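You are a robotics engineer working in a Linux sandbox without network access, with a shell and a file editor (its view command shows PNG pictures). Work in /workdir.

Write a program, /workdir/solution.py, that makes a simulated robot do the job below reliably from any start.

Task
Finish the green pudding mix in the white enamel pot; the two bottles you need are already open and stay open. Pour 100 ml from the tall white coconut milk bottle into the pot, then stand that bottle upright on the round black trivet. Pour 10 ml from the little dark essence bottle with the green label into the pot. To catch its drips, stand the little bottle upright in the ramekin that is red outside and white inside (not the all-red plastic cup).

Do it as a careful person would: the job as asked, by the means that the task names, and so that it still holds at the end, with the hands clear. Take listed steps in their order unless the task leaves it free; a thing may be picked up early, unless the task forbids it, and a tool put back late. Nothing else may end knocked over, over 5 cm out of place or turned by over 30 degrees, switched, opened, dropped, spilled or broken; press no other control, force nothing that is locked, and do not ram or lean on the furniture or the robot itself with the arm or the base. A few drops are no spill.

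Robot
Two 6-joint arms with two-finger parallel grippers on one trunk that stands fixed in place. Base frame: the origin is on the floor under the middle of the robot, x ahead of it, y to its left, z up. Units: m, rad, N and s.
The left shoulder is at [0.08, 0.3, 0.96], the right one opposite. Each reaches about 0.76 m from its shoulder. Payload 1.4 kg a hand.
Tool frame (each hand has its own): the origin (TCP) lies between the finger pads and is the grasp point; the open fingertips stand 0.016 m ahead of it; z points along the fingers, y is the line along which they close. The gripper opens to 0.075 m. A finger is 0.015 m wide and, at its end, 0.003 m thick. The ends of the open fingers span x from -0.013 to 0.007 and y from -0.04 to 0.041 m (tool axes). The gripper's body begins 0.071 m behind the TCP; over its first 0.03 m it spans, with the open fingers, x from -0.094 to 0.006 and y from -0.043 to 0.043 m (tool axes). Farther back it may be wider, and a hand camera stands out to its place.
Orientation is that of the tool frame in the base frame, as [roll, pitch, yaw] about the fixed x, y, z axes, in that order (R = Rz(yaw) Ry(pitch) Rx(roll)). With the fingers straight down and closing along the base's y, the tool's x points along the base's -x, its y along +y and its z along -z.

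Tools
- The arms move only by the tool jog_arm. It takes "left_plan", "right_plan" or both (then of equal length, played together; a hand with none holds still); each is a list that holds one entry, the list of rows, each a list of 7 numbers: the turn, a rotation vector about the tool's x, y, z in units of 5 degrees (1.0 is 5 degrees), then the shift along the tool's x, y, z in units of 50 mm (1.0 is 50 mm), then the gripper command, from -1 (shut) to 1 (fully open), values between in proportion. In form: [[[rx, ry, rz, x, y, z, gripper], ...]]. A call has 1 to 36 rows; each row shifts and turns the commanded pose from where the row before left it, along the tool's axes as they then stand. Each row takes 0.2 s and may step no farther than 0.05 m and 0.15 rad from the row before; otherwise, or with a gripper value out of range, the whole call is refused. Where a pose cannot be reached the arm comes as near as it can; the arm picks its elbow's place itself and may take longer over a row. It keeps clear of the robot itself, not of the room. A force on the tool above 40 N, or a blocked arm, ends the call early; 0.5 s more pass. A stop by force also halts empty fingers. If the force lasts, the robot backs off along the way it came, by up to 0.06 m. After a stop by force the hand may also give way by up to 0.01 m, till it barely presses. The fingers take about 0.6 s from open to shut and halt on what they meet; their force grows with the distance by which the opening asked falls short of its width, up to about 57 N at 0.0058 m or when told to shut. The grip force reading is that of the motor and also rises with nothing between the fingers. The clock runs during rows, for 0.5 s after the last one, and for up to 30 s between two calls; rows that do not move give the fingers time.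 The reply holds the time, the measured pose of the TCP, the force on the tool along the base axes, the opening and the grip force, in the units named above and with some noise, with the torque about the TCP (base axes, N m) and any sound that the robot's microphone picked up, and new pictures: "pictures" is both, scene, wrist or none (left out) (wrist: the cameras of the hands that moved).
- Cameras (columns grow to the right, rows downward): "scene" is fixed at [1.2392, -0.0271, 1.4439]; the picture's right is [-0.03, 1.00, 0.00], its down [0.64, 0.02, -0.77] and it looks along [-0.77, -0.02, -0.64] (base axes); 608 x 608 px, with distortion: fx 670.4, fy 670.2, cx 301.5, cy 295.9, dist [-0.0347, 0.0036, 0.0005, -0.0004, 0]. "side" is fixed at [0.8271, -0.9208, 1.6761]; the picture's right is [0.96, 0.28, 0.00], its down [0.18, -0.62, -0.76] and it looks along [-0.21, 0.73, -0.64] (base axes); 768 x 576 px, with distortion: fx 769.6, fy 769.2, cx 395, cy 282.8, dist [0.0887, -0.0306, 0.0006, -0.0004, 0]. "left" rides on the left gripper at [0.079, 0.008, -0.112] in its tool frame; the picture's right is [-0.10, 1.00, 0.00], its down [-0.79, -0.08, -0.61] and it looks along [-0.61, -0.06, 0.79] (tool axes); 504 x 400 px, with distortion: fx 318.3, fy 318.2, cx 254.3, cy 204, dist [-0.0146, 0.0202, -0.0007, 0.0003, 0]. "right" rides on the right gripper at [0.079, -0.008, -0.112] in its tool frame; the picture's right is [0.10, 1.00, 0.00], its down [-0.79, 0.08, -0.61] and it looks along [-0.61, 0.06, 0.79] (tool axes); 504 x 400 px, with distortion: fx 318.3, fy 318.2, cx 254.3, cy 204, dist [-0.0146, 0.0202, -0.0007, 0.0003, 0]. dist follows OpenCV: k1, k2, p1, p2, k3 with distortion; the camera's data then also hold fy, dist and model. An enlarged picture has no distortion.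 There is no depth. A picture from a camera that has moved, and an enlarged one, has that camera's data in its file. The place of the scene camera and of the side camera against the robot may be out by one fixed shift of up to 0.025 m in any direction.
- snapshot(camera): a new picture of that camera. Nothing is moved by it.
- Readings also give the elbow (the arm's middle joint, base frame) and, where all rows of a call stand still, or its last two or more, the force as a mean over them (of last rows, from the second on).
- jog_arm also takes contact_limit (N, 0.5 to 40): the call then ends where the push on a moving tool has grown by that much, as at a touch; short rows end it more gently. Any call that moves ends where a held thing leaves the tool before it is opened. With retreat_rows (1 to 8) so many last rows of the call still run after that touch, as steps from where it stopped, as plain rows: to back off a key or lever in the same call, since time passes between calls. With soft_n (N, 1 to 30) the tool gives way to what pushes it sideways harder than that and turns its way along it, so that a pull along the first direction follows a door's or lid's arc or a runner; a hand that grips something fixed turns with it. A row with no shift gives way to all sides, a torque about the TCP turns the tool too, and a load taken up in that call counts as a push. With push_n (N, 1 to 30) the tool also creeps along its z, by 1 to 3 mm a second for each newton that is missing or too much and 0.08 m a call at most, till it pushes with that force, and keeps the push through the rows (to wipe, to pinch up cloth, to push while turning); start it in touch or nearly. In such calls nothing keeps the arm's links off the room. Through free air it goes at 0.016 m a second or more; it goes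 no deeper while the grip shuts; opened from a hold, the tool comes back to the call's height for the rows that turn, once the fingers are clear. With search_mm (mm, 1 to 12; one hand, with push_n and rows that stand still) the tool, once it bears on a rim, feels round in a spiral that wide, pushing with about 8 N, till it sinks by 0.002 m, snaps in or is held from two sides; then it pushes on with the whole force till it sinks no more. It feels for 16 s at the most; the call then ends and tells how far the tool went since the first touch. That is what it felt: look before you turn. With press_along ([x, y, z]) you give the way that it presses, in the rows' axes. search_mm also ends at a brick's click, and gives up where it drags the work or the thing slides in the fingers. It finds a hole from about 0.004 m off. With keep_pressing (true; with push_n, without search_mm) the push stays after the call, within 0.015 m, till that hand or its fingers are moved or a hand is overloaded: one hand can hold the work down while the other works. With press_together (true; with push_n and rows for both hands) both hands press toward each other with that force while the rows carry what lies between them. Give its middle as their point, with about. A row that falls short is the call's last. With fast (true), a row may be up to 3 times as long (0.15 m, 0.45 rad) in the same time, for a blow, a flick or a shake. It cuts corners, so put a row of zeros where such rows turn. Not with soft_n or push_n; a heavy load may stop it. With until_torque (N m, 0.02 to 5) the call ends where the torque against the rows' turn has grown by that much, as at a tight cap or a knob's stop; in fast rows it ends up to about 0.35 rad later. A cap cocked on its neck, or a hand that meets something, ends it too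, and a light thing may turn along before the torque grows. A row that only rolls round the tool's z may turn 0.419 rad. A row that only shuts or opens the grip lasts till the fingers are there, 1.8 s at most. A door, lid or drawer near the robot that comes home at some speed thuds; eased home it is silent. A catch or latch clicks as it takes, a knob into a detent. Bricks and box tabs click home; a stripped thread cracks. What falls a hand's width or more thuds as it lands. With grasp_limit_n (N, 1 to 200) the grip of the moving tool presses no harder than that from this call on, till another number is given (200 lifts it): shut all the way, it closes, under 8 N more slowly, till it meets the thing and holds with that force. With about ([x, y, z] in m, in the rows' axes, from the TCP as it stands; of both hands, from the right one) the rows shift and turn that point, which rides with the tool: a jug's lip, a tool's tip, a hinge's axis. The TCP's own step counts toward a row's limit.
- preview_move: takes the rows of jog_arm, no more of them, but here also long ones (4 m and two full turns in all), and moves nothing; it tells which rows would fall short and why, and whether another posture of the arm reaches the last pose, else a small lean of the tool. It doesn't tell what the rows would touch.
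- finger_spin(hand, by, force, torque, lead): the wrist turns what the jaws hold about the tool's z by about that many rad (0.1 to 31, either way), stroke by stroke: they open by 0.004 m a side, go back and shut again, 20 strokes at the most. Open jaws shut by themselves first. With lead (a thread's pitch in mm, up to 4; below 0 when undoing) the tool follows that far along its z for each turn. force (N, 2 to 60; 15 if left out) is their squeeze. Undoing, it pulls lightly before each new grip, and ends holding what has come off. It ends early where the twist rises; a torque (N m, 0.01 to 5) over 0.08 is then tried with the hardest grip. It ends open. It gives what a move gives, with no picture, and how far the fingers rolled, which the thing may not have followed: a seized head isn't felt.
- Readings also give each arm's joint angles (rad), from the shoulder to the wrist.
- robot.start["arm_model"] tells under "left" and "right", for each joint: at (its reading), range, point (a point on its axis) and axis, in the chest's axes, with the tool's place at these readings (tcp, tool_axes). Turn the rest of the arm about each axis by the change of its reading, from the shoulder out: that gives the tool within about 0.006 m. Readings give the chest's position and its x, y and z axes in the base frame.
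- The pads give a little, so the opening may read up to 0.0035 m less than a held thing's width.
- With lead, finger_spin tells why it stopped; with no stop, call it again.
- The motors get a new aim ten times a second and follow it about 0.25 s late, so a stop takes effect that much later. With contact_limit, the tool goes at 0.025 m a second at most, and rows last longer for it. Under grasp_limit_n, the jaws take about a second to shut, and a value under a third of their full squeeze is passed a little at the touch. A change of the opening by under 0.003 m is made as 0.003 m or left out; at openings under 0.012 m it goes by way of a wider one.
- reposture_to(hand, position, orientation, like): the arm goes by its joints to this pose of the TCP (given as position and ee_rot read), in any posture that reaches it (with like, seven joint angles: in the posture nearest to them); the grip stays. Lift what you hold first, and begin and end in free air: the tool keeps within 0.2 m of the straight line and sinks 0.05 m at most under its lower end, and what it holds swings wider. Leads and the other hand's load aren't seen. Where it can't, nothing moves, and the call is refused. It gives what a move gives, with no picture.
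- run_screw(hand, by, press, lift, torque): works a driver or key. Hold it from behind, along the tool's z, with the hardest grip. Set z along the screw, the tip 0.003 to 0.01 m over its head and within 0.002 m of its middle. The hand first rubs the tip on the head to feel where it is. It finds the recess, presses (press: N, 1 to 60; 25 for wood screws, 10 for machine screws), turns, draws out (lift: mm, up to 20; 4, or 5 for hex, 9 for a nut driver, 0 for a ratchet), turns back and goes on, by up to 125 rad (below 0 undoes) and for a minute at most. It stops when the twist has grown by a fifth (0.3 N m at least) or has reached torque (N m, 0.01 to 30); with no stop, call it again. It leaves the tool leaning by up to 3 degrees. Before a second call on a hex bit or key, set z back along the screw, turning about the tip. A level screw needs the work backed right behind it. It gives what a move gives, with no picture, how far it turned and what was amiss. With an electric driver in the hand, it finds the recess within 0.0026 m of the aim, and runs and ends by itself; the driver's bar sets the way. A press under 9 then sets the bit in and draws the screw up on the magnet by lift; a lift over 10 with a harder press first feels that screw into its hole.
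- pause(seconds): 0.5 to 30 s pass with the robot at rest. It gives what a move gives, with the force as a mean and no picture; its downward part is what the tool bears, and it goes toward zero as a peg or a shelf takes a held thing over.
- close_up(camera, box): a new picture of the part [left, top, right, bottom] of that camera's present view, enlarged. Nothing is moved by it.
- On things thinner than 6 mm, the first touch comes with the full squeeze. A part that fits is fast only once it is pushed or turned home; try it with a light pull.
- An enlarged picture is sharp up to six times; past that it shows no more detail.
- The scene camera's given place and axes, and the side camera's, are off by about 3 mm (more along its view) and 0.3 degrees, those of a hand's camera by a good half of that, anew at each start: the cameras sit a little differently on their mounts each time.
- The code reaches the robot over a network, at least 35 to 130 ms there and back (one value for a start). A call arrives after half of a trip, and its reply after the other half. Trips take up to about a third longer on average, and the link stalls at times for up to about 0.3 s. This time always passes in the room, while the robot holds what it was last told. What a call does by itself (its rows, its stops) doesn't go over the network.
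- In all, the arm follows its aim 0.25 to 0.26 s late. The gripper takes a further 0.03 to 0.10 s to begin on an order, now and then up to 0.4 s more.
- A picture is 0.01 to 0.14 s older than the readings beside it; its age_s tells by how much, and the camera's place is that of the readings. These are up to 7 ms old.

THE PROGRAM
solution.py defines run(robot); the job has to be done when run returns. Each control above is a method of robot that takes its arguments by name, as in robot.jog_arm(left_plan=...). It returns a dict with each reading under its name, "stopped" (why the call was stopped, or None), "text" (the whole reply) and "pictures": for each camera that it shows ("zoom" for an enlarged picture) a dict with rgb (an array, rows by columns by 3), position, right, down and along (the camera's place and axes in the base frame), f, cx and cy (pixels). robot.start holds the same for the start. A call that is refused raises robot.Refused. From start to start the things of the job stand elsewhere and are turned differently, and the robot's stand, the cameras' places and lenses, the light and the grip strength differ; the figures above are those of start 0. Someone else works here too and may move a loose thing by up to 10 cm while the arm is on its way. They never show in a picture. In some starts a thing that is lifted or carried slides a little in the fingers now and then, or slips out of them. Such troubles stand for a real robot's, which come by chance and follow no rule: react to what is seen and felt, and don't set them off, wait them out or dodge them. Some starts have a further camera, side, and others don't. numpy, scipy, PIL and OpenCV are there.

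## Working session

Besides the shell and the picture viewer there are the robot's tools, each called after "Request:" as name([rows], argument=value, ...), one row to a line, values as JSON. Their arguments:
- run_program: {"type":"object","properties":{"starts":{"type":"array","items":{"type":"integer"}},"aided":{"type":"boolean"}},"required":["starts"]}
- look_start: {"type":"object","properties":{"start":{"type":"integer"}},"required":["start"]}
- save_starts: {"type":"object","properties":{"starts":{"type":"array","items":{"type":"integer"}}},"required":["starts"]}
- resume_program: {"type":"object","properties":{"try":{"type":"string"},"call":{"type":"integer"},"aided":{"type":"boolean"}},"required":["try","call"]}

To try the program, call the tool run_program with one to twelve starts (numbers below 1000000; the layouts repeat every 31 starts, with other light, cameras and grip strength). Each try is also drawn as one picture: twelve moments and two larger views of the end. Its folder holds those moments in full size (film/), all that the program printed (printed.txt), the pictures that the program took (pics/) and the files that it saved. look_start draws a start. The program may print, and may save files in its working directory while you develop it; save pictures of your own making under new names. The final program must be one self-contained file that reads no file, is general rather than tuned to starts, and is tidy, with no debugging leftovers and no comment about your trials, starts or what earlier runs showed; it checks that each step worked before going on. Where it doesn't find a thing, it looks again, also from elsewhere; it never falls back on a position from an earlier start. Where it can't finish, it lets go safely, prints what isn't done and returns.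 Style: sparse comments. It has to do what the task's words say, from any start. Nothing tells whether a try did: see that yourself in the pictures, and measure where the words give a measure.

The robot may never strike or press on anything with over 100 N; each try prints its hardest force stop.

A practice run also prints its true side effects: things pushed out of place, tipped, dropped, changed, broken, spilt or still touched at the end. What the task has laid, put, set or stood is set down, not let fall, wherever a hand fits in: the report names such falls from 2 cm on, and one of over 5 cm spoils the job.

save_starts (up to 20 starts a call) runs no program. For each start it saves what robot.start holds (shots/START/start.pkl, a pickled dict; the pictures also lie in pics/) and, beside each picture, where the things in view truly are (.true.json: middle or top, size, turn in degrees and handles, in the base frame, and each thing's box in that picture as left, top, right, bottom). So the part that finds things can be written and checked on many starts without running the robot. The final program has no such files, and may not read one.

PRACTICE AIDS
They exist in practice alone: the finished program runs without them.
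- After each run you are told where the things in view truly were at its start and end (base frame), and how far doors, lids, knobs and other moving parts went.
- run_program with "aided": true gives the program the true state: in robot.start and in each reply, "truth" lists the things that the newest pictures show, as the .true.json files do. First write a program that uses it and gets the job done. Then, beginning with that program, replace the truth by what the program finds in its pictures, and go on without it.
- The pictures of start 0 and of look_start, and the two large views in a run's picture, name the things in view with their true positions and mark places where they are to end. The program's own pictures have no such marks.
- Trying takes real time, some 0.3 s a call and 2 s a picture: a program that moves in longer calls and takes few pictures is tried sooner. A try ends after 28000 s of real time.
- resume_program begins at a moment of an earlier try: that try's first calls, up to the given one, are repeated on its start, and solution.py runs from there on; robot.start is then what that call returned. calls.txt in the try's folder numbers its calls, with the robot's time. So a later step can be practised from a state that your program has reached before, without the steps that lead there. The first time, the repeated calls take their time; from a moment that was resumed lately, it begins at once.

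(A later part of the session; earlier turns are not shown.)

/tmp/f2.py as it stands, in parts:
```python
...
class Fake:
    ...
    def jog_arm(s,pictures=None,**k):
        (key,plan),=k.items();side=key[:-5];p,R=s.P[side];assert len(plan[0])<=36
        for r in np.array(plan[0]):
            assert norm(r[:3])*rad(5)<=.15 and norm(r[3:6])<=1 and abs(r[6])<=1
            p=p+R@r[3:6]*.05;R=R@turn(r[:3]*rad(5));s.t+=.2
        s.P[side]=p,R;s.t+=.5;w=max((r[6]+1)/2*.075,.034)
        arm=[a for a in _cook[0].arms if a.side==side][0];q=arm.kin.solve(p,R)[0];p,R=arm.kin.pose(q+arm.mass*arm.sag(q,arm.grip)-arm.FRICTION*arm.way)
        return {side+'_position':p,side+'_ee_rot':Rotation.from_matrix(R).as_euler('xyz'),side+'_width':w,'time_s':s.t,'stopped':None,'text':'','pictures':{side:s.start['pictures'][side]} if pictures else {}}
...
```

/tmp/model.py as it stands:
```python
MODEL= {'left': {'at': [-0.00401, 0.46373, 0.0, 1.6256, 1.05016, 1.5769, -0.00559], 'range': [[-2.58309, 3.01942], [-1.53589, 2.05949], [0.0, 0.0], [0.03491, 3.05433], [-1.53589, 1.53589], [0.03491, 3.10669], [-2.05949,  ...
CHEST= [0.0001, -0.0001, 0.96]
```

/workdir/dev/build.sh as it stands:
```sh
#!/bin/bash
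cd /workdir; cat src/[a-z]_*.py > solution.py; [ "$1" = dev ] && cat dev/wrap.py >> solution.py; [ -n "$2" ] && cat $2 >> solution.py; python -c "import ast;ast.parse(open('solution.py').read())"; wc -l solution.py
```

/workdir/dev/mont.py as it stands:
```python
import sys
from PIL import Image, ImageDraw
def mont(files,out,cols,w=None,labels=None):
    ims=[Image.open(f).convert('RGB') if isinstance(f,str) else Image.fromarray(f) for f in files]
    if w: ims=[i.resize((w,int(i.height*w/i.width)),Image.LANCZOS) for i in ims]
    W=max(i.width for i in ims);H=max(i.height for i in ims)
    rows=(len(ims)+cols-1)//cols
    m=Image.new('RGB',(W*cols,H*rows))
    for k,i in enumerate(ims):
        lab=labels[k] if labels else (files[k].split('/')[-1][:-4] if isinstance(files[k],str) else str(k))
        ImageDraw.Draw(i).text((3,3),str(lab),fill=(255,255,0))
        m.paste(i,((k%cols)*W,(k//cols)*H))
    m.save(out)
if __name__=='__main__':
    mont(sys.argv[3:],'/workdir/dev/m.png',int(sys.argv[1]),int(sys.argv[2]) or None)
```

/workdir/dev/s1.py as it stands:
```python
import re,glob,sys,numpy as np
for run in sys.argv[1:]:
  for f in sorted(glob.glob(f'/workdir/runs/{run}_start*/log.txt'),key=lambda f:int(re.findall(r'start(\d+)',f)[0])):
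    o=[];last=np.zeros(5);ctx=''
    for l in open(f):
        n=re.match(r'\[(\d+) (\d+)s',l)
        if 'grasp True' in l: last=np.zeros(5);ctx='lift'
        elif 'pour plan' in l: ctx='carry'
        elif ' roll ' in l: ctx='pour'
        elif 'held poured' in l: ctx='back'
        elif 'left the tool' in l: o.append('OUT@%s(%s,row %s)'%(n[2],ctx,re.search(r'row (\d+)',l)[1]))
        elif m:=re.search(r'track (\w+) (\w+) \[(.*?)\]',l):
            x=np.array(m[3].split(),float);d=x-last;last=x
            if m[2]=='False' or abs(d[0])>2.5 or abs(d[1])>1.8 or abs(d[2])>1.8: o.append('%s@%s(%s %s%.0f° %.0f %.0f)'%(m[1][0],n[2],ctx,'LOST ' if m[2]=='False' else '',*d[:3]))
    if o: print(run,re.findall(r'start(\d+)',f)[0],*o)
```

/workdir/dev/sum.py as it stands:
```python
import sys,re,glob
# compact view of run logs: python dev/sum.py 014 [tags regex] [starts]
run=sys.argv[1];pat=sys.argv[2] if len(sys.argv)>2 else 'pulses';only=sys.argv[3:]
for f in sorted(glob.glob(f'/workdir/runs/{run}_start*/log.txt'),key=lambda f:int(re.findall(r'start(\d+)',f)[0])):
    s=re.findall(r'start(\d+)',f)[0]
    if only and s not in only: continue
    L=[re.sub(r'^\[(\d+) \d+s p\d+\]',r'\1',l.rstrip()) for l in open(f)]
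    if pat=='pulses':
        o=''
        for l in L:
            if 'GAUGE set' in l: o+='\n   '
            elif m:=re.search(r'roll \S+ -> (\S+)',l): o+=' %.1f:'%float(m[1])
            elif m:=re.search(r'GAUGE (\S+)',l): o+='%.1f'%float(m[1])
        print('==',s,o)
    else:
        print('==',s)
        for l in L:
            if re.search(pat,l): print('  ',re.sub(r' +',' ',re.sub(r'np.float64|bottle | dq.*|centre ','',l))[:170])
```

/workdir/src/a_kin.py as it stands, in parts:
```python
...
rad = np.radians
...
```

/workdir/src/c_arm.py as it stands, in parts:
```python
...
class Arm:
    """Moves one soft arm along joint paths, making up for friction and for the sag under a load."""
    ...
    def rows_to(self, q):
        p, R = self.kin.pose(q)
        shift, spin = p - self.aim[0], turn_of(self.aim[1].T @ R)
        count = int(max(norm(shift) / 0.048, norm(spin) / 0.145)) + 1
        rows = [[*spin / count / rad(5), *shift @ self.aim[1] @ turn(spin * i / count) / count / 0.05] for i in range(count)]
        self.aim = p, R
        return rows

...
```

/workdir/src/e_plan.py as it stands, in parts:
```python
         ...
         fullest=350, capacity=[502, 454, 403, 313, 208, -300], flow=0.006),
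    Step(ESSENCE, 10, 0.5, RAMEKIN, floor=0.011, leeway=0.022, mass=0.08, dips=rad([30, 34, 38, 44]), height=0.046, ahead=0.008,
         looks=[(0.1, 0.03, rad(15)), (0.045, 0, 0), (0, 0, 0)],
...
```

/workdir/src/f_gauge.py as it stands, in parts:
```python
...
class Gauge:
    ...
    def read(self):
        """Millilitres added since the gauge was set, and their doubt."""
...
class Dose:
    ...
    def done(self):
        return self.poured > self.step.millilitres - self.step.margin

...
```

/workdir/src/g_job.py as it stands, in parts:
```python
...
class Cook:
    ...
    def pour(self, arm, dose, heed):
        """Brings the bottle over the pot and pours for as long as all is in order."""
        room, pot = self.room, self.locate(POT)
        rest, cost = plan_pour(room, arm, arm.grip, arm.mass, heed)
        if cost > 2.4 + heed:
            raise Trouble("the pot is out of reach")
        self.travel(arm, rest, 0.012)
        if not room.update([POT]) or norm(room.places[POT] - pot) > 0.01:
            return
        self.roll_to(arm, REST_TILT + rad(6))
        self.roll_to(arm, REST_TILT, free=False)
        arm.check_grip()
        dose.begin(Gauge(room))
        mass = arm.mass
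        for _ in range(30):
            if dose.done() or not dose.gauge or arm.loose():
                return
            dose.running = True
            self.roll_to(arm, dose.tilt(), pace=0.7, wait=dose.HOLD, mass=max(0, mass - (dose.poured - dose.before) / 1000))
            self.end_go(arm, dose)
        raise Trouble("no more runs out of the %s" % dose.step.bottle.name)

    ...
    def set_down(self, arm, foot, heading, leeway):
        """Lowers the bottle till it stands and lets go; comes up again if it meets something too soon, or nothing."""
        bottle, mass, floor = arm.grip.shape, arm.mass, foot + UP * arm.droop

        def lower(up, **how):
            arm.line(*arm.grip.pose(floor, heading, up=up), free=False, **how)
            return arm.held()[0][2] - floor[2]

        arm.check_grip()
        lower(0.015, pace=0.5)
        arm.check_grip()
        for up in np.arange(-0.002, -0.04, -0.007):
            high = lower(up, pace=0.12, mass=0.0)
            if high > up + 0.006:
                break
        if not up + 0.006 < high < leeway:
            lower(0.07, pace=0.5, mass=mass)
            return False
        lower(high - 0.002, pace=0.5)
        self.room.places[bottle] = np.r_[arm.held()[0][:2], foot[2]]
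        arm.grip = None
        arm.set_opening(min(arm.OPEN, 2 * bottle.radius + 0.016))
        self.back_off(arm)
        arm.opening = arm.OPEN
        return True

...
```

```bash
cd /workdir && python dev/sum.py 026 'track ess|held .* ess|PUT' 41 | head -14| cut -c1-120; python dev/sum.py 025 'track ess|held .* ess|PUT' 21 | head -12 | cut -c1-120; python dev/sum.py 026 'track ess|held .* ess|PUT' 34 | head -22 | cut -c1-120;  python dev/sum.py 026 'track' 39 | cut -c1-120 | awk '{printf "%s%s%s%s; ", $5,$6," "$7," "$8}'
```

```text
== 41
   140 held grasp essence err(tool) [ 4. 4.6 -9.8] tilt 0 0.0 w 0.0329
   142 track esse True [-0. -0.4 0.4 0.3 -0.2] match 1.00
   143 held lifted essence err(tool) [ 6. 4.8 -9.8] tilt 0 0.0 w 0.0329
   151 track esse True [-0.2 -0.2 0. 0.3 -0.3] match 0.99
   160 track esse True [11.5 2. -4.7 -0.2 1.7] match 0.97
   165 held poured essence err(tool) [ 2.9 -10.4 -6.7] tilt 61 62.8 w 0.0329
   169 held hover essence err(tool) [ 3.6 4.9 -8.3] tilt 4 0.7 w 0.0329
   170 track esse True [-0.1 0.4 0.1 0.1 1.9] match 0.97
   172 track esse True [-0.7 -0.5 2.1 -0.1 2.8] match 0.96
   178 PUT BACK
   201 held grasp essence err(tool) [ 3.5 5.1 -1.8] tilt 1 0.1 w 0.0333
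   203 track esse True [-0. 0.1 -0.5 0. -0.2] match 1.00
   204 held lifted essence err(tool) [ 4.7 4.9 -2.1] tilt 1 0.2 w 0.0333
== 21
   99 held grasp essence err(tool) [ -6.9 3.1 -16. ] tilt 0 0.1 w 0.0338
   101 track esse True [ 0.3 0.2 -0.5 -0.2 -0.5] match 0.99
   102 held lifted essence err(tool) [ -6.9 4. -16.1] tilt 0 0.2 w 0.0338
   108 track esse True [ 0.6 3.5 -5.4 0.3 8.5] match 0.97
   112 held poured essence err(tool) [ 0.1 7.2 -18.2] tilt 63 62.3 w 0.0331
   114 held hover essence err(tool) [ -7.9 2.9 -15.5] tilt 0 0.6 w 0.0331
   115 track esse True [ 0.1 -0.6 0.6 -0.2 8.9] match 0.98
   117 track esse True [ 1.8 -0.1 -1.3 -0.5 8.9] match 0.97
   123 PUT BACK
   140 held grasp essence err(tool) [-15. 3.5 -8. ] tilt 0 0.1 w 0.0331
   142 track esse True [ 0. 0.3 -0.4 0.2 -0.3] match 0.98
== 34
   150 held grasp essence err(tool) [-12.7 -2. -11.5] tilt 0 0.0 w 0.0337
   152 track esse True [-0.9 0.3 -0.1 -0.3 0.5] match 0.99
   153 held lifted essence err(tool) [-11.9 -2.4 -11.1] tilt 0 0.9 w 0.0337
   161 track esse True [-0.7 1.4 -0.4 -1. -0.1] match 0.98
   170 track esse True [-1. 1.2 0.4 -0.7 -0. ] match 0.98
   179 track esse True [-0.9 1.3 -0.1 -0.9 -0.3] match 0.97
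   188 track esse True [-1.1 1.4 -0.3 -0.9 0.2] match 0.97
   197 track esse True [-1.1 1.4 -0.1 -1. -0. ] match 0.97
   206 track esse True [-1.2 1.2 -0.2 -1.1 -0.1] match 0.97
   215 track esse True [-1.3 1.7 -0.3 -1.2 0.2] match 0.97
   224 track esse True [ 2.5 1.6 0.2 -1.3 -4.1] match 0.95
   233 track esse True [ 2. 1.5 0.4 -0.9 -4.3] match 0.95
   242 track esse True [ 2. 1.3 0.8 -1. -4.2] match 0.95
   251 track esse True [ 9.3 -1.1 2. -1.3 -5.6] match 0.93
   258 held poured essence err(tool) [ -9. 2.2 -12.5] tilt 60 60.3 w 0.0332
   261 held hover essence err(tool) [-8.3 -4. -9.3] tilt 3 0.1 w 0.0332
   262 track esse True [-4. 2. 1.6 -0.6 -5. ] match 0.96
   264 track esse True [-3.8 1.8 1.6 -0.7 -5. ] match 0.95
   270 PUT BACK
   290 held grasp essence err(tool) [-13.2 -1.6 -11. ] tilt 0 0.1 w 0.0332
   292 track esse True [ 0.2 0.4 -0.5 0. 0.4] match 0.99
  ; [0.2 -0.5 -0.3; [0.1 0.2 0.1; [0.2 0.2 0.; [0.1 0.1 0.1; [0.2 0.1 0.2; [0.2 -0. -0.1; [0.2 0.3 0.1; [0.3 0.1 -0.; [-0.90.4 1.6 0.1; [-0.80.1 1.1 -0.2; [-0.6-0.1 0.6 -0.5; 
```

```bash
cd /workdir && ls runs/026_start39/film runs/026_start39/pics/*_left.png | tr '\n' ' '; python dev/sum.py 026 'held (grasp|lifted) ess' | cut -c1-90 | paste - - - | cut -c1-200
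```

```text
runs/026_start39/pics/000_left.png runs/026_start39/pics/154_left.png runs/026_start39/pics/156_left.png runs/026_start39/pics/158_left.png runs/026_start39/pics/162_left.png runs/026_start39/pics/165_left.png  runs/026_start39/film: 00_0s.png 01_11s.png 02_23s.png 03_41s.png 04_60s.png 05_82s.png 06_110s.png 07_122s.png 08_140s.png 09_156s.png 10_172s.png 11_181s.png == 31	   146 held grasp essence err(tool) [ 5.7 -9.4 -5.4] tilt 0 0.1 w 0.0335	   149 held lifted essence err(tool) [ 6.9 -8.3 -3.3] tilt 1 0.5 w 0.0335
== 32	   118 held grasp essence err(tool) [ 6.1 -0.7 -3.7] tilt 0 0.1 w 0.0336	   121 held lifted essence err(tool) [ 6.1 0.2 -2.4] tilt 1 0.7 w 0.0336
== 33	   127 held grasp essence err(tool) [-1.1 3.7 -9.1] tilt 0 0.1 w 0.0338	   130 held lifted essence err(tool) [-0. 2.5 -9.9] tilt 0 0.3 w 0.0338
== 34	   150 held grasp essence err(tool) [-12.7 -2. -11.5] tilt 0 0.0 w 0.0337	   153 held lifted essence err(tool) [-11.9 -2.4 -11.1] tilt 0 0.9 w 0.0337
   290 held grasp essence err(tool) [-13.2 -1.6 -11. ] tilt 0 0.1 w 0.0332	   293 held lifted essence err(tool) [-12.2 -1.8 -9.2] tilt 0 0.3 w 0.0332	== 35
   147 held grasp essence err(tool) [ -7.4 -0.9 -12.9] tilt 0 0.1 w 0.0338	   150 held lifted essence err(tool) [ -6.7 -1.9 -11.8] tilt 0 0.2 w 0.0338	== 36
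   130 held grasp essence err(tool) [ 19.2 -16.9 -3. ] tilt 1 0.1 w 0.034	   133 held lifted essence err(tool) [ 19.2 -14. -1.5] tilt 1 0.2 w 0.034	== 37
   140 held grasp essence err(tool) [-17.3 -6.1 -15.3] tilt 0 0.3 w 0.0336	   143 held lifted essence err(tool) [-16.1 -6.4 -14.6] tilt 0 0.2 w 0.0336	== 38
   154 held grasp essence err(tool) [-19.6 0.2 -21. ] tilt 0 0.3 w 0.0333	   157 held lifted essence err(tool) [-18.3 -2. -21.2] tilt 0 0.4 w 0.0333	== 39
   143 held grasp essence err(tool) [-10.4 -2.4 -10. ] tilt 1 0.1 w 0.0334	   146 held lifted essence err(tool) [-9.7 -3.8 -8.8] tilt 1 0.6 w 0.0334	== 40
   137 held grasp essence err(tool) [-6. 3.1 -7.3] tilt 0 0.0 w 0.0333	   140 held lifted essence err(tool) [-4.9 2.5 -7. ] tilt 3 3.6 w 0.0333	== 41
   140 held grasp essence err(tool) [ 4. 4.6 -9.8] tilt 0 0.0 w 0.0329	   143 held lifted essence err(tool) [ 6. 4.8 -9.8] tilt 0 0.0 w 0.0329	   201 held grasp essence err(tool) [ 3.5 5.1 -1.8] tilt 
   204 held lifted essence err(tool) [ 4.7 4.9 -2.1] tilt 1 0.2 w 0.0333	== 42	   136 held grasp essence err(tool) [6.9 7.3 3.1] tilt 1 0.1 w 0.0333
   139 held lifted essence err(tool) [6.9 6.8 3.6] tilt 1 0.3 w 0.0333		
```

```bash
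cd /workdir && python dev/mont.py 3 400 runs/026_start39/pics/162_left.png runs/026_start39/pics/165_left.png $(ls runs/026_start40/pics/*_left.png | sed -n 6p) runs/026_start39/film/09_156s.png runs/026_start39/film/10_172s.png runs/026_start39/film/11_181s.png
```

```text
(no output)
```

View /workdir/dev/m.png

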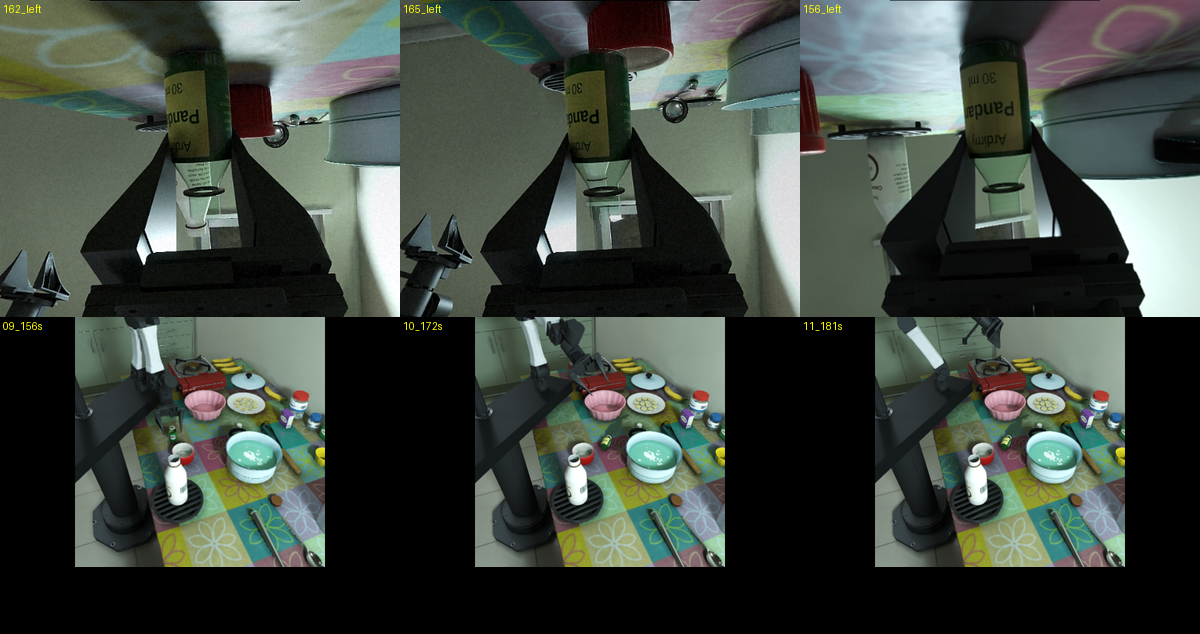

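```bash
cd /workdir && cat dev/model.py; head -c 900 dev/x_block.py
```

```text
import pickle,sys
st=pickle.load(open(f'/workdir/shots/{sys.argv[1]}/start.pkl','rb'))
import numpy as np
def plain(x):
    if isinstance(x,dict): return {k:plain(v) for k,v in x.items()}
    if isinstance(x,(list,tuple,np.ndarray)): return [plain(v) for v in x]
    return x.item() if hasattr(x,'item') else x
print('MODEL=',plain(st['arm_model']));print('CHEST=',plain(st['chest position']))

def run(robot):
    import pickle
    np.set_printoptions(precision=3, suppress=True, linewidth=200)
    st=pickle.load(open('/workdir/shots/12/start.pkl','rb')) if False else None
    class R0: start={**robot.start,'arm_model':MODEL,'chest position':[0,0,0.9599]}; jog_arm=robot.jog_arm
    arm=Arm(R0,'right');arm.grip=Grip(MILK,rad(15),.113,.003);arm.opening=0.0
    c=arm.q-0.309*arm.sag(arm.q)+np.array([-0.9,5.1,-1.6,12,-3.5,-0.3])/1000
    arm.aim=arm.kin.pose(c)
    def go(tag,rows):
        r=robot.jog_arm(right_plan=[[list(map(float,x))+[-1.0] for x in rows+[[0]*6]*2]]);arm.read(r)
        p,R=arm.kin.pose(arm.q)
        print(tag,p,'lag',((arm.aim[0]-p)*1000).round(),'%.3f'%norm(turn_of(R.T@arm.aim[1])),((arm.kin.solve(*arm.aim)[0]-arm.q)*1000).round(),(r['stopped'] or '')[:50])
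        return r['stopped']
    def to(tag,d,n):
        nonlocal c
        rows=[]
        for i in r
```

```bash
cd /workdir && python dev/model.py 39 > dev/x_drop.py && cat >> dev/x_drop.py <<'E'
def run(robot):
    np.set_printoptions(precision=3, suppress=True, linewidth=200)
    class R0: start={**robot.start,'arm_model':MODEL,'chest position':CHEST}; jog_arm=robot.jog_arm
    r=robot.jog_arm(left_plan=[[[0,0,0,0,0,0,-1]]]);R0.start={**R0.start,**r}
    arm=Arm(R0,'left');arm.opening=0.0;q0=arm.q;q1=np.array([0.369,0.875,1.231,-0.075,1.948,-1.039])
    for t in np.linspace(0,1,13)[1:]:
        rows=arm.rows_to(q0+t*(q1-q0))
        r=robot.jog_arm(left_plan=[[list(map(float,x))+[-1.0] for x in rows]],pictures='wrist')
        print('%.1f'%r['time_s'],np.array(r['left_position']),r['left_width'],r['left_grip_force'],(r['stopped'] or '')[:60])
        if r['stopped']: break
E
dev/build.sh x dev/x_drop.py
```

```text
1325 solution.py
```

Request:
resume_program(try="026_start39", call=148)

```text
start 39: the program ran to its end; ended at 168 s after 5 calls; force stops 0; side effects: pandan tipped; spilled 10 ml or g; pandan was dropped, not set down; something was spilt; picture: runs/027_start39/film.png
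truly, at the start (base frame, m): coconut milk bottle middle [0.721, -0.099, 0.859], turned -45.0 degrees; enamel pot middle [0.687, 0.134, 0.806], turned -45.0 degrees; trivet top [0.52, -0.157, 0.778], turned -127.0 degrees; pandan essence bottle middle [0.349, 0.111, 0.805], turned -93.0 degrees; ramekin middle [0.441, 0.035, 0.783], turned 109.0 degrees; fluted pudding mould middle [0.387, 0.373, 0.795], turned -45.0 degrees; trivet middle [0.52, -0.157, 0.769], turned -127.0 degrees; lid middle [0.587, 0.332, 0.767], turned -45.0 degrees; banana slice middle [0.531, 0.484, 0.768], turned -167.0 degrees; banana slice middle [0.511, 0.512, 0.768], turned -150.0 degrees; banana slice middle [0.565, 0.475, 0.768], turned -178.0 degrees; gas knob middle [0.189, 0.456, 0.807], turned to 0.0 degrees (shut 0.0, open 170.0); cartridge lock middle [0.331, 0.56, 0.798], slid to 0.0 (shut 0.0, open 0.01); cartridge cover middle [0.312, 0.569, 0.842], turned to -0.0 degrees (shut 0.0, open 120.0); banana slice middle [0.544, 0.518, 0.768], turned -141.0 degrees; banana slice middle [0.515, 0.547, 0.768], turned 125.0 degrees
truly, at the end (base frame, m): coconut milk bottle middle [0.52, -0.154, 0.877], turned -48.0 degrees; enamel pot middle [0.687, 0.134, 0.806], turned -45.0 degrees; trivet top [0.52, -0.157, 0.778], turned -127.0 degrees; pandan essence bottle middle [0.461, 0.161, 0.778], turned 7.0 degrees; ramekin middle [0.441, 0.035, 0.783], turned 109.0 degrees; fluted pudding mould middle [0.387, 0.373, 0.795], turned -45.0 degrees; lid middle [0.587, 0.332, 0.767], turned -45.0 degrees; trivet middle [0.52, -0.157, 0.769], turned -127.0 degrees; banana slice middle [0.531, 0.484, 0.768], turned -167.0 degrees; banana slice middle [0.565, 0.475, 0.768], turned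 -178.0 degrees; whisk middle [0.788, 0.255, 0.784], turned -47.0 degrees; banana slice middle [0.511, 0.512, 0.768], turned -150.0 degrees; banana slice middle [0.597, 0.489, 0.768], turned 141.0 degrees; gas knob middle [0.189, 0.456, 0.807], turned to 0.0 degrees (shut 0.0, open 170.0); banana slice middle [0.544, 0.518, 0.768], turned -141.0 degrees
truly, parts that move: gas knob turns from 0 (shut) to 170 (open) degrees: 0 at the start, 0 to 0 on the way, 0 at the end; cartridge lock slides from 0 (shut) to 10 (open) mm: 0 at the start, 0 to 0 on the way, 0 at the end; cartridge cover turns from 0 (shut) to 120 (open) degrees: -0 at the start, -0 to -0 on the way, -0 at the end; agar box flap turns from 0 (shut) to 150 (open) degrees: -0 at the start, -0 to -0 on the way, -0 at the end
165.2 [0.366 0.123 0.907] 0.0334 51.4 
166.0 [0.403 0.121 0.921] 0.0334 51.3 
166.8 [0.44 0.12 0.93] 0.0235 0.1 
167.8 [0.443 0.121 0.932] 0.0 38.4 stopped in row 1 (left hand): the held thing left the tool;
```

```bash
cd /workdir && python dev/mont.py 4 300 $(ls runs/027_start39/pics/*_left.png | tail -4)
```

```text
(no output)
```

View /workdir/dev/m.png

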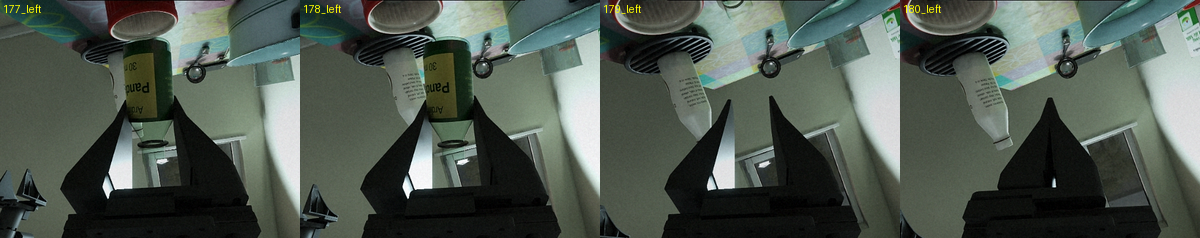

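```bash
cd /workdir && python - <<'E'
p='src/g_job.py';s=open(p).read()
s=s.replace("        for _ in range(30):\n            if dose.done()","        for _ in range(60):\n            if dose.done()")
s=s.replace("2 * bottle.radius + 0.016))","1.3 * 2 * bottle.radius))")
open(p,'w').write(s)
p='src/e_plan.py';s=open(p).read()
s=s.replace("dips=rad([30, 34, 38, 44]), height=0.046","dips=rad([34, 38, 30, 44]), height=0.038")
open(p,'w').write(s)
E
grep -n "1.3 \* 2" src/g_job.py; dev/build.sh dev; cat dev/p1.py | head -30
```

```text
257:        arm.set_opening(min(arm.OPEN, 1.3 * 2 * bottle.radius))
1401 solution.py
exec(open('/workdir/dev/w.py').read())
def slack(arm,q):
    k=arm.kin;f=lambda e:np.sqrt(k.upper**2+k.fore**2+2*k.upper*k.fore*np.cos(e));return (f(k.LEAST_BEND)-f(q[2]-k.bend))*1000
for s in map(int,sys.argv[1:]) if sys.argv[1:] else range(31):
    arms,room,T=setup(s);c=Cook.__new__(Cook);c.arms,c.room=arms,room;o='%2d'%s
    for st in STEPS:
        try: arm,g=c.choose(st)
        except (Trouble,KeyError) as e: o+=' '+str(e);continue
        h,c1=plan_pick(room,arm,g,st);q1=arm.solve(*g.pose(room.places[st.bottle],h))[0]
        f=room.places[st.holder]+UP*st.floor;h2,c2=plan_place(room,arm,g,f,st.holder);q2=arm.solve(*g.pose(f,h2))[0]
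        q3,c3=plan_pour(room,arm,g,st.mass)
        o+=' | %s %2d pick %.2f %3d (%3d°) place %.2f %3d pour %.2f %3d'%(arm.side[0],round(np.degrees(g.dip)),c1,slack(arm,q1),round(np.degrees(h-bearing(room.places[st.bottle]-arm.kin.base))),c2,slack(arm,q2),c3,slack(arm,q3))
        room.places[st.bottle]=f
    print(o,flush=True)
```

Request:
run_program(starts=[39,0,17,34,40,11], aided=true)

```text
start 39: the program ran to its end; ended at 510 s after 437 calls; force stops 0; side effects: none; picture: runs/028_start39/film.png
truly, at the start (base frame, m): coconut milk bottle middle [0.721, -0.099, 0.859], turned -45.0 degrees; enamel pot middle [0.687, 0.134, 0.806], turned -45.0 degrees; trivet top [0.52, -0.157, 0.778], turned -127.0 degrees; pandan essence bottle middle [0.349, 0.111, 0.805], turned -93.0 degrees; ramekin middle [0.441, 0.035, 0.783], turned 109.0 degrees; fluted pudding mould middle [0.387, 0.373, 0.795], turned -45.0 degrees; trivet middle [0.52, -0.157, 0.769], turned -127.0 degrees; lid middle [0.587, 0.332, 0.767], turned -45.0 degrees; banana slice middle [0.531, 0.484, 0.768], turned -167.0 degrees; banana slice middle [0.511, 0.512, 0.768], turned -150.0 degrees; banana slice middle [0.565, 0.475, 0.768], turned -178.0 degrees; gas knob middle [0.189, 0.456, 0.807], turned to 0.0 degrees (shut 0.0, open 170.0); cartridge lock middle [0.331, 0.56, 0.798], slid to 0.0 (shut 0.0, open 0.01); cartridge cover middle [0.312, 0.569, 0.842], turned to -0.0 degrees (shut 0.0, open 120.0); banana slice middle [0.544, 0.518, 0.768], turned -141.0 degrees; banana slice middle [0.515, 0.547, 0.768], turned 125.0 degrees
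truly, at the end (base frame, m): coconut milk bottle middle [0.521, -0.152, 0.877], turned -43.0 degrees; enamel pot middle [0.687, 0.134, 0.806], turned -45.0 degrees; trivet top [0.52, -0.157, 0.778], turned -127.0 degrees; pandan essence bottle middle [0.437, 0.032, 0.813], turned -80.0 degrees; ramekin middle [0.441, 0.035, 0.783], turned 109.0 degrees; cartridge cover middle [0.312, 0.569, 0.842], turned to -0.0 degrees (shut 0.0, open 120.0); gas knob middle [0.189, 0.456, 0.807], turned to 0.0 degrees (shut 0.0, open 170.0); cartridge lock middle [0.331, 0.56, 0.798], slid to 0.0 (shut 0.0, open 0.01); fluted pudding mould middle [0.387, 0.373, 0.795], turned -45.0 degrees; table gas stove middle [0.198, 0.643, 0.816], turned -45.0 degrees; banana slice middle [0.511, 0.512, 0.768], turned -150.0 degrees; banana slice middle [0.515, 0.547, 0.768], turned 125.0 degrees; banana slice middle [0.531, 0.484, 0.768], turned -167.0 degrees; banana slice middle [0.544, 0.518, 0.768], turned -141.0 degrees; banana slice middle [0.539, 0.572, 0.768], turned 68.0 degrees; plate for the banana slices middle [0.561, 0.525, 0.77], turned -45.0 degrees
truly, parts that move: gas knob turns from 0 (shut) to 170 (open) degrees: 0 at the start, 0 to 0 on the way, 0 at the end; cartridge lock slides from 0 (shut) to 10 (open) mm: 0 at the start, 0 to 0 on the way, 0 at the end; cartridge cover turns from 0 (shut) to 120 (open) degrees: -0 at the start, -0 to -0 on the way, -0 at the end; agar box flap turns from 0 (shut) to 150 (open) degrees: -0 at the start, -0 to -0 on the way, -0 at the end; agar box flap turns from 0 (shut) to 150 (open) degrees: -0 at the start, -0 to -0 on the way, -0 at the end; agar box flap turns from 0 (shut) to 150 (open) degrees: 110 at the start, 110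 to 110 on the way, 110 at the end
poured [97.6, 9.9] stood 2 t 507.3 pics 313

start 0: the program ran to its end; ended at 321 s after 281 calls; force stops 0; side effects: none; picture: runs/028_start0/film.png
truly, at the start (base frame, m): coconut milk bottle middle [0.706, -0.119, 0.859], turned -64.0 degrees; enamel pot middle [0.722, 0.099, 0.806], turned -45.0 degrees; trivet top [0.63, -0.282, 0.778], turned 121.0 degrees; pandan essence bottle middle [0.375, 0.162, 0.805], turned 10.0 degrees; ramekin middle [0.477, -0.008, 0.783], turned -29.0 degrees; fluted pudding mould middle [0.423, 0.338, 0.795], turned -45.0 degrees; gas knob middle [0.224, 0.421, 0.807], turned to 0.0 degrees (shut 0.0, open 170.0); cartridge cover middle [0.347, 0.533, 0.842], turned to -0.0 degrees (shut 0.0, open 120.0); cartridge lock middle [0.366, 0.525, 0.798], slid to 0.0 (shut 0.0, open 0.01); trivet middle [0.63, -0.282, 0.769], turned 121.0 degrees; banana slice middle [0.567, 0.448, 0.768], turned -167.0 degrees; lid middle [0.622, 0.297, 0.767], turned -45.0 degrees; banana slice middle [0.547, 0.477, 0.768], turned -150.0 degrees; banana slice middle [0.601, 0.439, 0.768], turned -178.0 degrees; banana slice middle [0.58, 0.482, 0.768], turned -141.0 degrees; banana slice middle [0.55, 0.512, 0.768], turned 125.0 degrees
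truly, at the end (base frame, m): coconut milk bottle middle [0.629, -0.277, 0.877], turned -73.0 degrees; enamel pot middle [0.722, 0.099, 0.806], turned -45.0 degrees; trivet top [0.63, -0.282, 0.778], turned 121.0 degrees; pandan essence bottle middle [0.474, -0.002, 0.813], turned -8.0 degrees; ramekin middle [0.477, -0.008, 0.783], turned -29.0 degrees; cartridge cover middle [0.347, 0.533, 0.842], turned to -0.0 degrees (shut 0.0, open 120.0); gas knob middle [0.224, 0.421, 0.807], turned to 0.0 degrees (shut 0.0, open 170.0); cartridge lock middle [0.366, 0.525, 0.798], slid to 0.0 (shut 0.0, open 0.01); table gas stove middle [0.233, 0.608, 0.816], turned -45.0 degrees; fluted pudding mould middle [0.423, 0.338, 0.795], turned -45.0 degrees; banana slice middle [0.547, 0.477, 0.768], turned -150.0 degrees; banana slice middle [0.55, 0.512, 0.768], turned 125.0 degrees; banana slice middle [0.567, 0.448, 0.768], turned -167.0 degrees; banana slice middle [0.575, 0.536, 0.768], turned 68.0 degrees; banana slice middle [0.58, 0.482, 0.768], turned -141.0 degrees; plate for the banana slices middle [0.596, 0.49, 0.77], turned -45.0 degrees
truly, parts that move: gas knob turns from 0 (shut) to 170 (open) degrees: 0 at the start, 0 to 0 on the way, 0 at the end; cartridge cover turns from 0 (shut) to 120 (open) degrees: -0 at the start, -0 to -0 on the way, -0 at the end; cartridge lock slides from 0 (shut) to 10 (open) mm: 0 at the start, 0 to 0 on the way, 0 at the end; agar box flap turns from 0 (shut) to 150 (open) degrees: -0 at the start, -0 to -0 on the way, -0 at the end
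poured [97.6, 10.1] stood 2 t 318.7 pics 211

start 17: the program ran to its end; ended at 316 s after 269 calls; force stops 0; side effects: none; picture: runs/028_start17/film.png
truly, at the start (base frame, m): coconut milk bottle middle [0.629, -0.046, 0.859], turned -40.0 degrees; enamel pot middle [0.687, 0.134, 0.806], turned -45.0 degrees; trivet top [0.542, -0.219, 0.778], turned -134.0 degrees; pandan essence bottle middle [0.497, 0.073, 0.805], turned 17.0 degrees; ramekin middle [0.356, 0.041, 0.783], turned -40.0 degrees; fluted pudding mould middle [0.387, 0.373, 0.795], turned -45.0 degrees; trivet middle [0.542, -0.219, 0.769], turned -134.0 degrees; lid middle [0.587, 0.332, 0.767], turned -45.0 degrees; banana slice middle [0.531, 0.484, 0.768], turned -167.0 degrees; banana slice middle [0.511, 0.512, 0.768], turned -150.0 degrees; banana slice middle [0.565, 0.475, 0.768], turned -178.0 degrees; gas knob middle [0.189, 0.456, 0.807], turned to 0.0 degrees (shut 0.0, open 170.0); cartridge lock middle [0.331, 0.56, 0.798], slid to 0.0 (shut 0.0, open 0.01); cartridge cover middle [0.312, 0.569, 0.842], turned to -0.0 degrees (shut 0.0, open 120.0); banana slice middle [0.544, 0.518, 0.768], turned -141.0 degrees; banana slice middle [0.515, 0.547, 0.768], turned 125.0 degrees
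truly, at the end (base frame, m): coconut milk bottle middle [0.544, -0.219, 0.877], turned -63.0 degrees; enamel pot middle [0.687, 0.134, 0.806], turned -45.0 degrees; trivet top [0.542, -0.219, 0.778], turned -134.0 degrees; pandan essence bottle middle [0.359, 0.04, 0.813], turned -5.0 degrees; ramekin middle [0.356, 0.041, 0.783], turned -40.0 degrees; cartridge cover middle [0.312, 0.569, 0.842], turned to -0.0 degrees (shut 0.0, open 120.0); gas knob middle [0.189, 0.456, 0.807], turned to 0.0 degrees (shut 0.0, open 170.0); cartridge lock middle [0.331, 0.56, 0.798], slid to 0.0 (shut 0.0, open 0.01); fluted pudding mould middle [0.387, 0.373, 0.795], turned -45.0 degrees; table gas stove middle [0.198, 0.643, 0.816], turned -45.0 degrees; banana slice middle [0.511, 0.512, 0.768], turned -150.0 degrees; banana slice middle [0.515, 0.547, 0.768], turned 125.0 degrees; banana slice middle [0.531, 0.484, 0.768], turned -167.0 degrees; banana slice middle [0.544, 0.518, 0.768], turned -141.0 degrees; banana slice middle [0.539, 0.572, 0.768], turned 68.0 degrees; banana slice middle [0.565, 0.475, 0.768], turned -178.0 degrees
truly, parts that move: gas knob turns from 0 (shut) to 170 (open) degrees: 0 at the start, 0 to 0 on the way, 0 at the end; cartridge lock slides from 0 (shut) to 10 (open) mm: 0 at the start, 0 to 0 on the way, 0 at the end; cartridge cover turns from 0 (shut) to 120 (open) degrees: -0 at the start, -0 to -0 on the way, -0 at the end; agar box flap turns from 0 (shut) to 150 (open) degrees: -0 at the start, -0 to -0 on the way, -0 at the end; agar box flap turns from 0 (shut) to 150 (open) degrees: 110 at the start, 110 to 110 on the way, 110 at the end; agar box flap turns from 0 (shut) to 150 (open) degrees: -0 at the start, -0 to -0 on the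 way, -0 at the end
poured [103.8, 9.7] stood 2 t 313.3 pics 200

start 34: the program ran to its end; ended at 371 s after 324 calls; force stops 0; side effects: none; picture: runs/028_start34/film.png
truly, at the start (base frame, m): coconut milk bottle middle [0.721, -0.099, 0.859], turned -45.0 degrees; enamel pot middle [0.631, 0.112, 0.806], turned 40.0 degrees; trivet top [0.559, -0.22, 0.778], turned 54.0 degrees; pandan essence bottle middle [0.39, 0.093, 0.805], turned 65.0 degrees; ramekin middle [0.322, -0.011, 0.783], turned 69.0 degrees; fluted pudding mould middle [0.387, 0.373, 0.795], turned -45.0 degrees; trivet middle [0.559, -0.22, 0.769], turned 54.0 degrees; lid middle [0.587, 0.332, 0.767], turned -45.0 degrees; banana slice middle [0.531, 0.484, 0.768], turned -167.0 degrees; banana slice middle [0.511, 0.512, 0.768], turned -150.0 degrees; banana slice middle [0.565, 0.475, 0.768], turned -178.0 degrees; gas knob middle [0.189, 0.456, 0.807], turned to 0.0 degrees (shut 0.0, open 170.0); cartridge lock middle [0.331, 0.56, 0.798], slid to 0.0 (shut 0.0, open 0.01); cartridge cover middle [0.312, 0.569, 0.842], turned to -0.0 degrees (shut 0.0, open 120.0); banana slice middle [0.544, 0.518, 0.768], turned -141.0 degrees; banana slice middle [0.515, 0.547, 0.768], turned 125.0 degrees
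truly, at the end (base frame, m): coconut milk bottle middle [0.561, -0.217, 0.877], turned -35.0 degrees; enamel pot middle [0.631, 0.112, 0.806], turned 40.0 degrees; trivet top [0.559, -0.22, 0.778], turned 54.0 degrees; pandan essence bottle middle [0.321, -0.013, 0.813], turned 44.0 degrees; ramekin middle [0.322, -0.011, 0.783], turned 69.0 degrees; cartridge cover middle [0.312, 0.569, 0.842], turned to -0.0 degrees (shut 0.0, open 120.0); gas knob middle [0.189, 0.456, 0.807], turned to 0.0 degrees (shut 0.0, open 170.0); cartridge lock middle [0.331, 0.56, 0.798], slid to 0.0 (shut 0.0, open 0.01); fluted pudding mould middle [0.387, 0.373, 0.795], turned -45.0 degrees; table gas stove middle [0.198, 0.643, 0.816], turned -45.0 degrees; banana slice middle [0.511, 0.512, 0.768], turned -150.0 degrees; banana slice middle [0.515, 0.547, 0.768], turned 125.0 degrees; banana slice middle [0.531, 0.484, 0.768], turned -167.0 degrees; banana slice middle [0.544, 0.518, 0.768], turned -141.0 degrees; banana slice middle [0.539, 0.572, 0.768], turned 68.0 degrees; plate for the banana slices middle [0.561, 0.525, 0.77], turned -45.0 degrees
truly, parts that move: gas knob turns from 0 (shut) to 170 (open) degrees: 0 at the start, 0 to 0 on the way, 0 at the end; cartridge lock slides from 0 (shut) to 10 (open) mm: 0 at the start, 0 to 0 on the way, 0 at the end; cartridge cover turns from 0 (shut) to 120 (open) degrees: -0 at the start, -0 to -0 on the way, -0 at the end; agar box flap turns from 0 (shut) to 150 (open) degrees: -0 at the start, -0 to -0 on the way, -0 at the end
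poured [98.7, 10.0] stood 2 t 367.9 pics 227

start 40: the program ran to its end; ended at 543 s after 484 calls; force stops 0; side effects: none; picture: runs/028_start40/film.png
truly, at the start (base frame, m): coconut milk bottle middle [0.686, -0.064, 0.859], turned -45.0 degrees; enamel pot middle [0.652, 0.17, 0.806], turned -45.0 degrees; trivet top [0.636, -0.263, 0.778], turned -32.0 degrees; pandan essence bottle middle [0.446, 0.11, 0.805], turned -99.0 degrees; ramekin middle [0.366, -0.013, 0.783], turned -2.0 degrees; fluted pudding mould middle [0.352, 0.409, 0.795], turned -45.0 degrees; lid middle [0.552, 0.368, 0.767], turned -45.0 degrees; trivet middle [0.636, -0.263, 0.769], turned -32.0 degrees; banana slice middle [0.496, 0.519, 0.768], turned -167.0 degrees; banana slice middle [0.53, 0.51, 0.768], turned -178.0 degrees; banana slice middle [0.476, 0.548, 0.768], turned -150.0 degrees; banana slice middle [0.509, 0.553, 0.768], turned -141.0 degrees; banana slice middle [0.561, 0.525, 0.768], turned 141.0 degrees; banana slice middle [0.54, 0.55, 0.768], turned -117.0 degrees; plate for the banana slices middle [0.525, 0.561, 0.77], turned -45.0 degrees; banana slice middle [0.479, 0.582, 0.768], turned 125.0 degrees
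truly, at the end (base frame, m): coconut milk bottle middle [0.643, -0.259, 0.877], turned -63.0 degrees; enamel pot middle [0.652, 0.17, 0.806], turned -45.0 degrees; pandan essence bottle middle [0.377, -0.024, 0.813], turned -122.0 degrees; ramekin middle [0.366, -0.013, 0.783], turned -2.0 degrees; cartridge cover middle [0.276, 0.604, 0.842], turned to -0.0 degrees (shut 0.0, open 120.0); gas knob middle [0.154, 0.492, 0.807], turned to 0.0 degrees (shut 0.0, open 170.0); cartridge lock middle [0.296, 0.596, 0.798], slid to 0.0 (shut 0.0, open 0.01); fluted pudding mould middle [0.352, 0.409, 0.795], turned -45.0 degrees; table gas stove middle [0.163, 0.679, 0.816], turned -45.0 degrees; banana slice middle [0.476, 0.548, 0.768], turned -150.0 degrees; banana slice middle [0.496, 0.519, 0.768], turned -167.0 degrees; banana slice middle [0.479, 0.582, 0.768], turned 125.0 degrees; banana slice middle [0.509, 0.553, 0.768], turned -141.0 degrees; banana slice middle [0.53, 0.51, 0.768], turned -178.0 degrees; banana slice middle [0.504, 0.607, 0.768], turned 68.0 degrees; plate for the banana slices middle [0.525, 0.561, 0.77], turned -45.0 degrees
truly, parts that move: cartridge cover turns from 0 (shut) to 120 (open) degrees: -0 at the start, -0 to -0 on the way, -0 at the end; gas knob turns from 0 (shut) to 170 (open) degrees: 0 at the start, 0 to 0 on the way, 0 at the end; cartridge lock slides from 0 (shut) to 10 (open) mm: 0 at the start, 0 to 0 on the way, 0 at the end; agar box flap turns from 0 (shut) to 150 (open) degrees: -0 at the start, -0 to -0 on the way, -0 at the end; agar box flap turns from 0 (shut) to 150 (open) degrees: -0 at the start, -0 to -0 on the way, -0 at the end; agar box flap turns from 0 (shut) to 150 (open) degrees: 110 at the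 start, 110 to 110 on the way, 110 at the end
poured [99.1, 9.6] stood 2 t 540.7 pics 348

start 11: the program ran to its end; ended at 595 s after 506 calls; force stops 0; side effects: none; picture: runs/028_start11/film.png
truly, at the start (base frame, m): coconut milk bottle middle [0.766, -0.093, 0.859], turned -51.0 degrees; enamel pot middle [0.758, 0.134, 0.806], turned -45.0 degrees; trivet top [0.654, -0.213, 0.778], turned 34.0 degrees; pandan essence bottle middle [0.549, 0.064, 0.805], turned -9.0 degrees; ramekin middle [0.441, -0.006, 0.783], turned 127.0 degrees; fluted pudding mould middle [0.458, 0.373, 0.795], turned -45.0 degrees; gas knob middle [0.26, 0.456, 0.807], turned to 0.0 degrees (shut 0.0, open 170.0); cartridge cover middle [0.382, 0.569, 0.842], turned to -0.0 degrees (shut 0.0, open 120.0); cartridge lock middle [0.402, 0.56, 0.798], slid to 0.0 (shut 0.0, open 0.01); lid middle [0.658, 0.332, 0.767], turned -45.0 degrees; trivet middle [0.654, -0.213, 0.769], turned 34.0 degrees; banana slice middle [0.602, 0.484, 0.768], turned -167.0 degrees; banana slice middle [0.582, 0.512, 0.768], turned -150.0 degrees; banana slice middle [0.636, 0.475, 0.768], turned -178.0 degrees; banana slice middle [0.615, 0.518, 0.768], turned -141.0 degrees; banana slice middle [0.585, 0.547, 0.768], turned 125.0 degrees
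truly, at the end (base frame, m): coconut milk bottle middle [0.658, -0.214, 0.877], turned -35.0 degrees; enamel pot middle [0.758, 0.134, 0.806], turned -45.0 degrees; trivet top [0.654, -0.213, 0.778], turned 34.0 degrees; pandan essence bottle middle [0.444, -0.002, 0.813], turned 6.0 degrees; ramekin middle [0.441, -0.006, 0.783], turned 127.0 degrees; cartridge cover middle [0.382, 0.569, 0.842], turned to -0.0 degrees (shut 0.0, open 120.0); gas knob middle [0.26, 0.456, 0.807], turned to 0.0 degrees (shut 0.0, open 170.0); cartridge lock middle [0.402, 0.56, 0.798], slid to 0.0 (shut 0.0, open 0.01); table gas stove middle [0.269, 0.643, 0.816], turned -45.0 degrees; fluted pudding mould middle [0.458, 0.373, 0.795], turned -45.0 degrees; banana slice middle [0.582, 0.512, 0.768], turned -150.0 degrees; banana slice middle [0.585, 0.547, 0.768], turned 125.0 degrees; banana slice middle [0.602, 0.484, 0.768], turned -167.0 degrees; banana slice middle [0.615, 0.518, 0.768], turned -141.0 degrees; banana slice middle [0.61, 0.572, 0.768], turned 68.0 degrees; plate for the banana slices middle [0.631, 0.525, 0.77], turned -45.0 degrees
truly, parts that move: gas knob turns from 0 (shut) to 170 (open) degrees: 0 at the start, 0 to 0 on the way, 0 at the end; cartridge cover turns from 0 (shut) to 120 (open) degrees: -0 at the start, -0 to -0 on the way, -0 at the end; cartridge lock slides from 0 (shut) to 10 (open) mm: 0 at the start, 0 to 0 on the way, 0 at the end; agar box flap turns from 0 (shut) to 150 (open) degrees: -0 at the start, -0 to -0 on the way, -0 at the end; agar box flap turns from 0 (shut) to 150 (open) degrees: -0 at the start, -0 to -0 on the way, -0 at the end; agar box flap turns from 0 (shut) to 150 (open) degrees: 110 at the start, 110 to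 110 on the way, 110 at the end
poured [98.7, 9.9] stood 2 t 592.3 pics 363
```

```bash
cd /workdir; python dev/s1.py 028; python dev/sum.py 028 pulses 39 40 11 17; python dev/sum.py 028 'track ess|held (lift|hov|pour).* ess|PUT|grasp T' 39 | head -9 | cut -c1-110
```

```text
028 0 m@133(back -1° 2 2) e@184(carry 3° 4 -0) e@257(pour 3° -0 1)
028 11 m@128(back 0° 1 3) e@262(pour 4° 2 -3) e@267(back -4° 0 3) e@311(carry 4° 1 -0) e@322(pour 4° 2 -2) e@328(back -7° -3 2) e@331(back 8° 0 -6) e@403(pour -1° 3 -2) e@442(pour 0° 4 1)
028 17 m@139(back 4° 3 0)
028 34 m@86(pour 0° 1 -2) m@128(back -2° 3 2) e@173(lift 1° 20 -2) e@177(lift -1° -20 2) e@221(carry 2° 3 -2) e@229(back -3° -4 3) e@328(pour -1° 1 5) e@349(back -4° 0 0)
028 39 e@244(pour 5° -1 4) e@265(pour 4° -2 4) e@282(back -19° 7 -9) e@319(lift 1° 3 -2) e@322(lift 3° -1 1) e@367(carry -5° 0 1)
028 40 e@199(pour 3° 1 2) e@231(pour 4° -2 3) e@253(pour 6° -1 0) e@259(back -14° 2 -4) e@304(carry 3° 8 -4) e@312(back -2° -8 5) e@352(lift 2° 4 -1) e@362(carry -2° -4 0) e@402(pour 4° 2 -2) e@410(carry -4° -3 4) e@518(back -13° 2 5)
== 11 
    81.8:0.0 85.2:2.5 88.2:35.9 90.1:71.6 90.4:86.2 90.7:95.6 90.7:98.7
    79.3:-0.1 81.7:-0.1 83.8:-0.0 86.1:-0.1 88.7:1.7 90.7:3.8 93.0:8.0 93.3:8.6
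    82.2:0.0
    82.2:-0.1 82.6:0.0 82.9:-0.0 83.6:-0.0 84.0:0.0 84.6:-0.0 84.9:-0.0 85.4:0.0 86.3:-0.0 86.6:-0.1 87.3:-0.1 87.7:-0.1 88.5:-0.1 89.2:0.1 89.7:-0.1 90.2:-0.1 90.9:-0.0 91.3:0.3 91.4:1.2
== 17 
    81.7:0.0 85.0:8.7 87.8:46.3 89.0:73.4 89.3:87.3 89.3:90.7 90.2:103.8
    79.6:-0.0 81.7:-0.0 84.0:0.0 86.1:1.9 88.2:4.5 89.8:7.1 90.6:7.8 91.4:9.7
== 39 
    82.1:0.0 85.0:0.0 88.7:35.7 90.4:70.0 91.3:88.9 91.0:91.8 91.3:97.6
    79.6:0.1 81.6:-0.0 83.9:0.1 86.1:2.8 88.1:5.8 86.8:7.1 87.5:7.2 86.5:7.0
    81.6:0.0 82.7:0.0 83.4:-0.0 84.7:-0.1 85.7:0.0 86.4:0.0 87.8:0.0 88.6:0.4 89.5:1.5 89.9:1.5 90.8:2.8
== 40 
    81.9:13.4 84.3:48.7 85.6:77.3 86.3:95.3 86.0:97.3 85.7:99.1
    79.2:-0.0 81.7:-0.0 83.3:0.0 84.0:-0.0 86.4:0.9 88.7:3.4 88.6:4.8 90.3:5.2
   
    81.3:-0.1 83.1:-0.0 84.5:-0.0 86.2:0.0
    81.3:0.0 82.8:-0.0 84.2:0.0 86.0:-0.0 87.8:0.6 89.2:1.5 90.2:3.3 90.4:3.2 91.0:4.4
== 39
   31 grasp True ((15.2), array([113.4, 3.2]))
   151 grasp True ((34.0), array([39.9, 6.6]))
   154 track esse True [ 0. -0.2 -0.1 -0. -0.1] match 0.97
   155 held lifted essence err(tool) [-9.4 -3.4 -9.9] tilt 0 0.3 w 0.0333
   163 track esse True [ 0.1 -0.5 -0.6 1.1 -0.8] match 0.96
   172 track esse True [ 0.4 -0.4 -0.7 0.8 -0.3] match 0.95
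   181 track esse True [-0.1 -0.3 -0.8 1.3 -0.8] match 0.95
   190 track esse True [-0.2 -0.2 -1.3 0.8 -0.5] match 0.95
```

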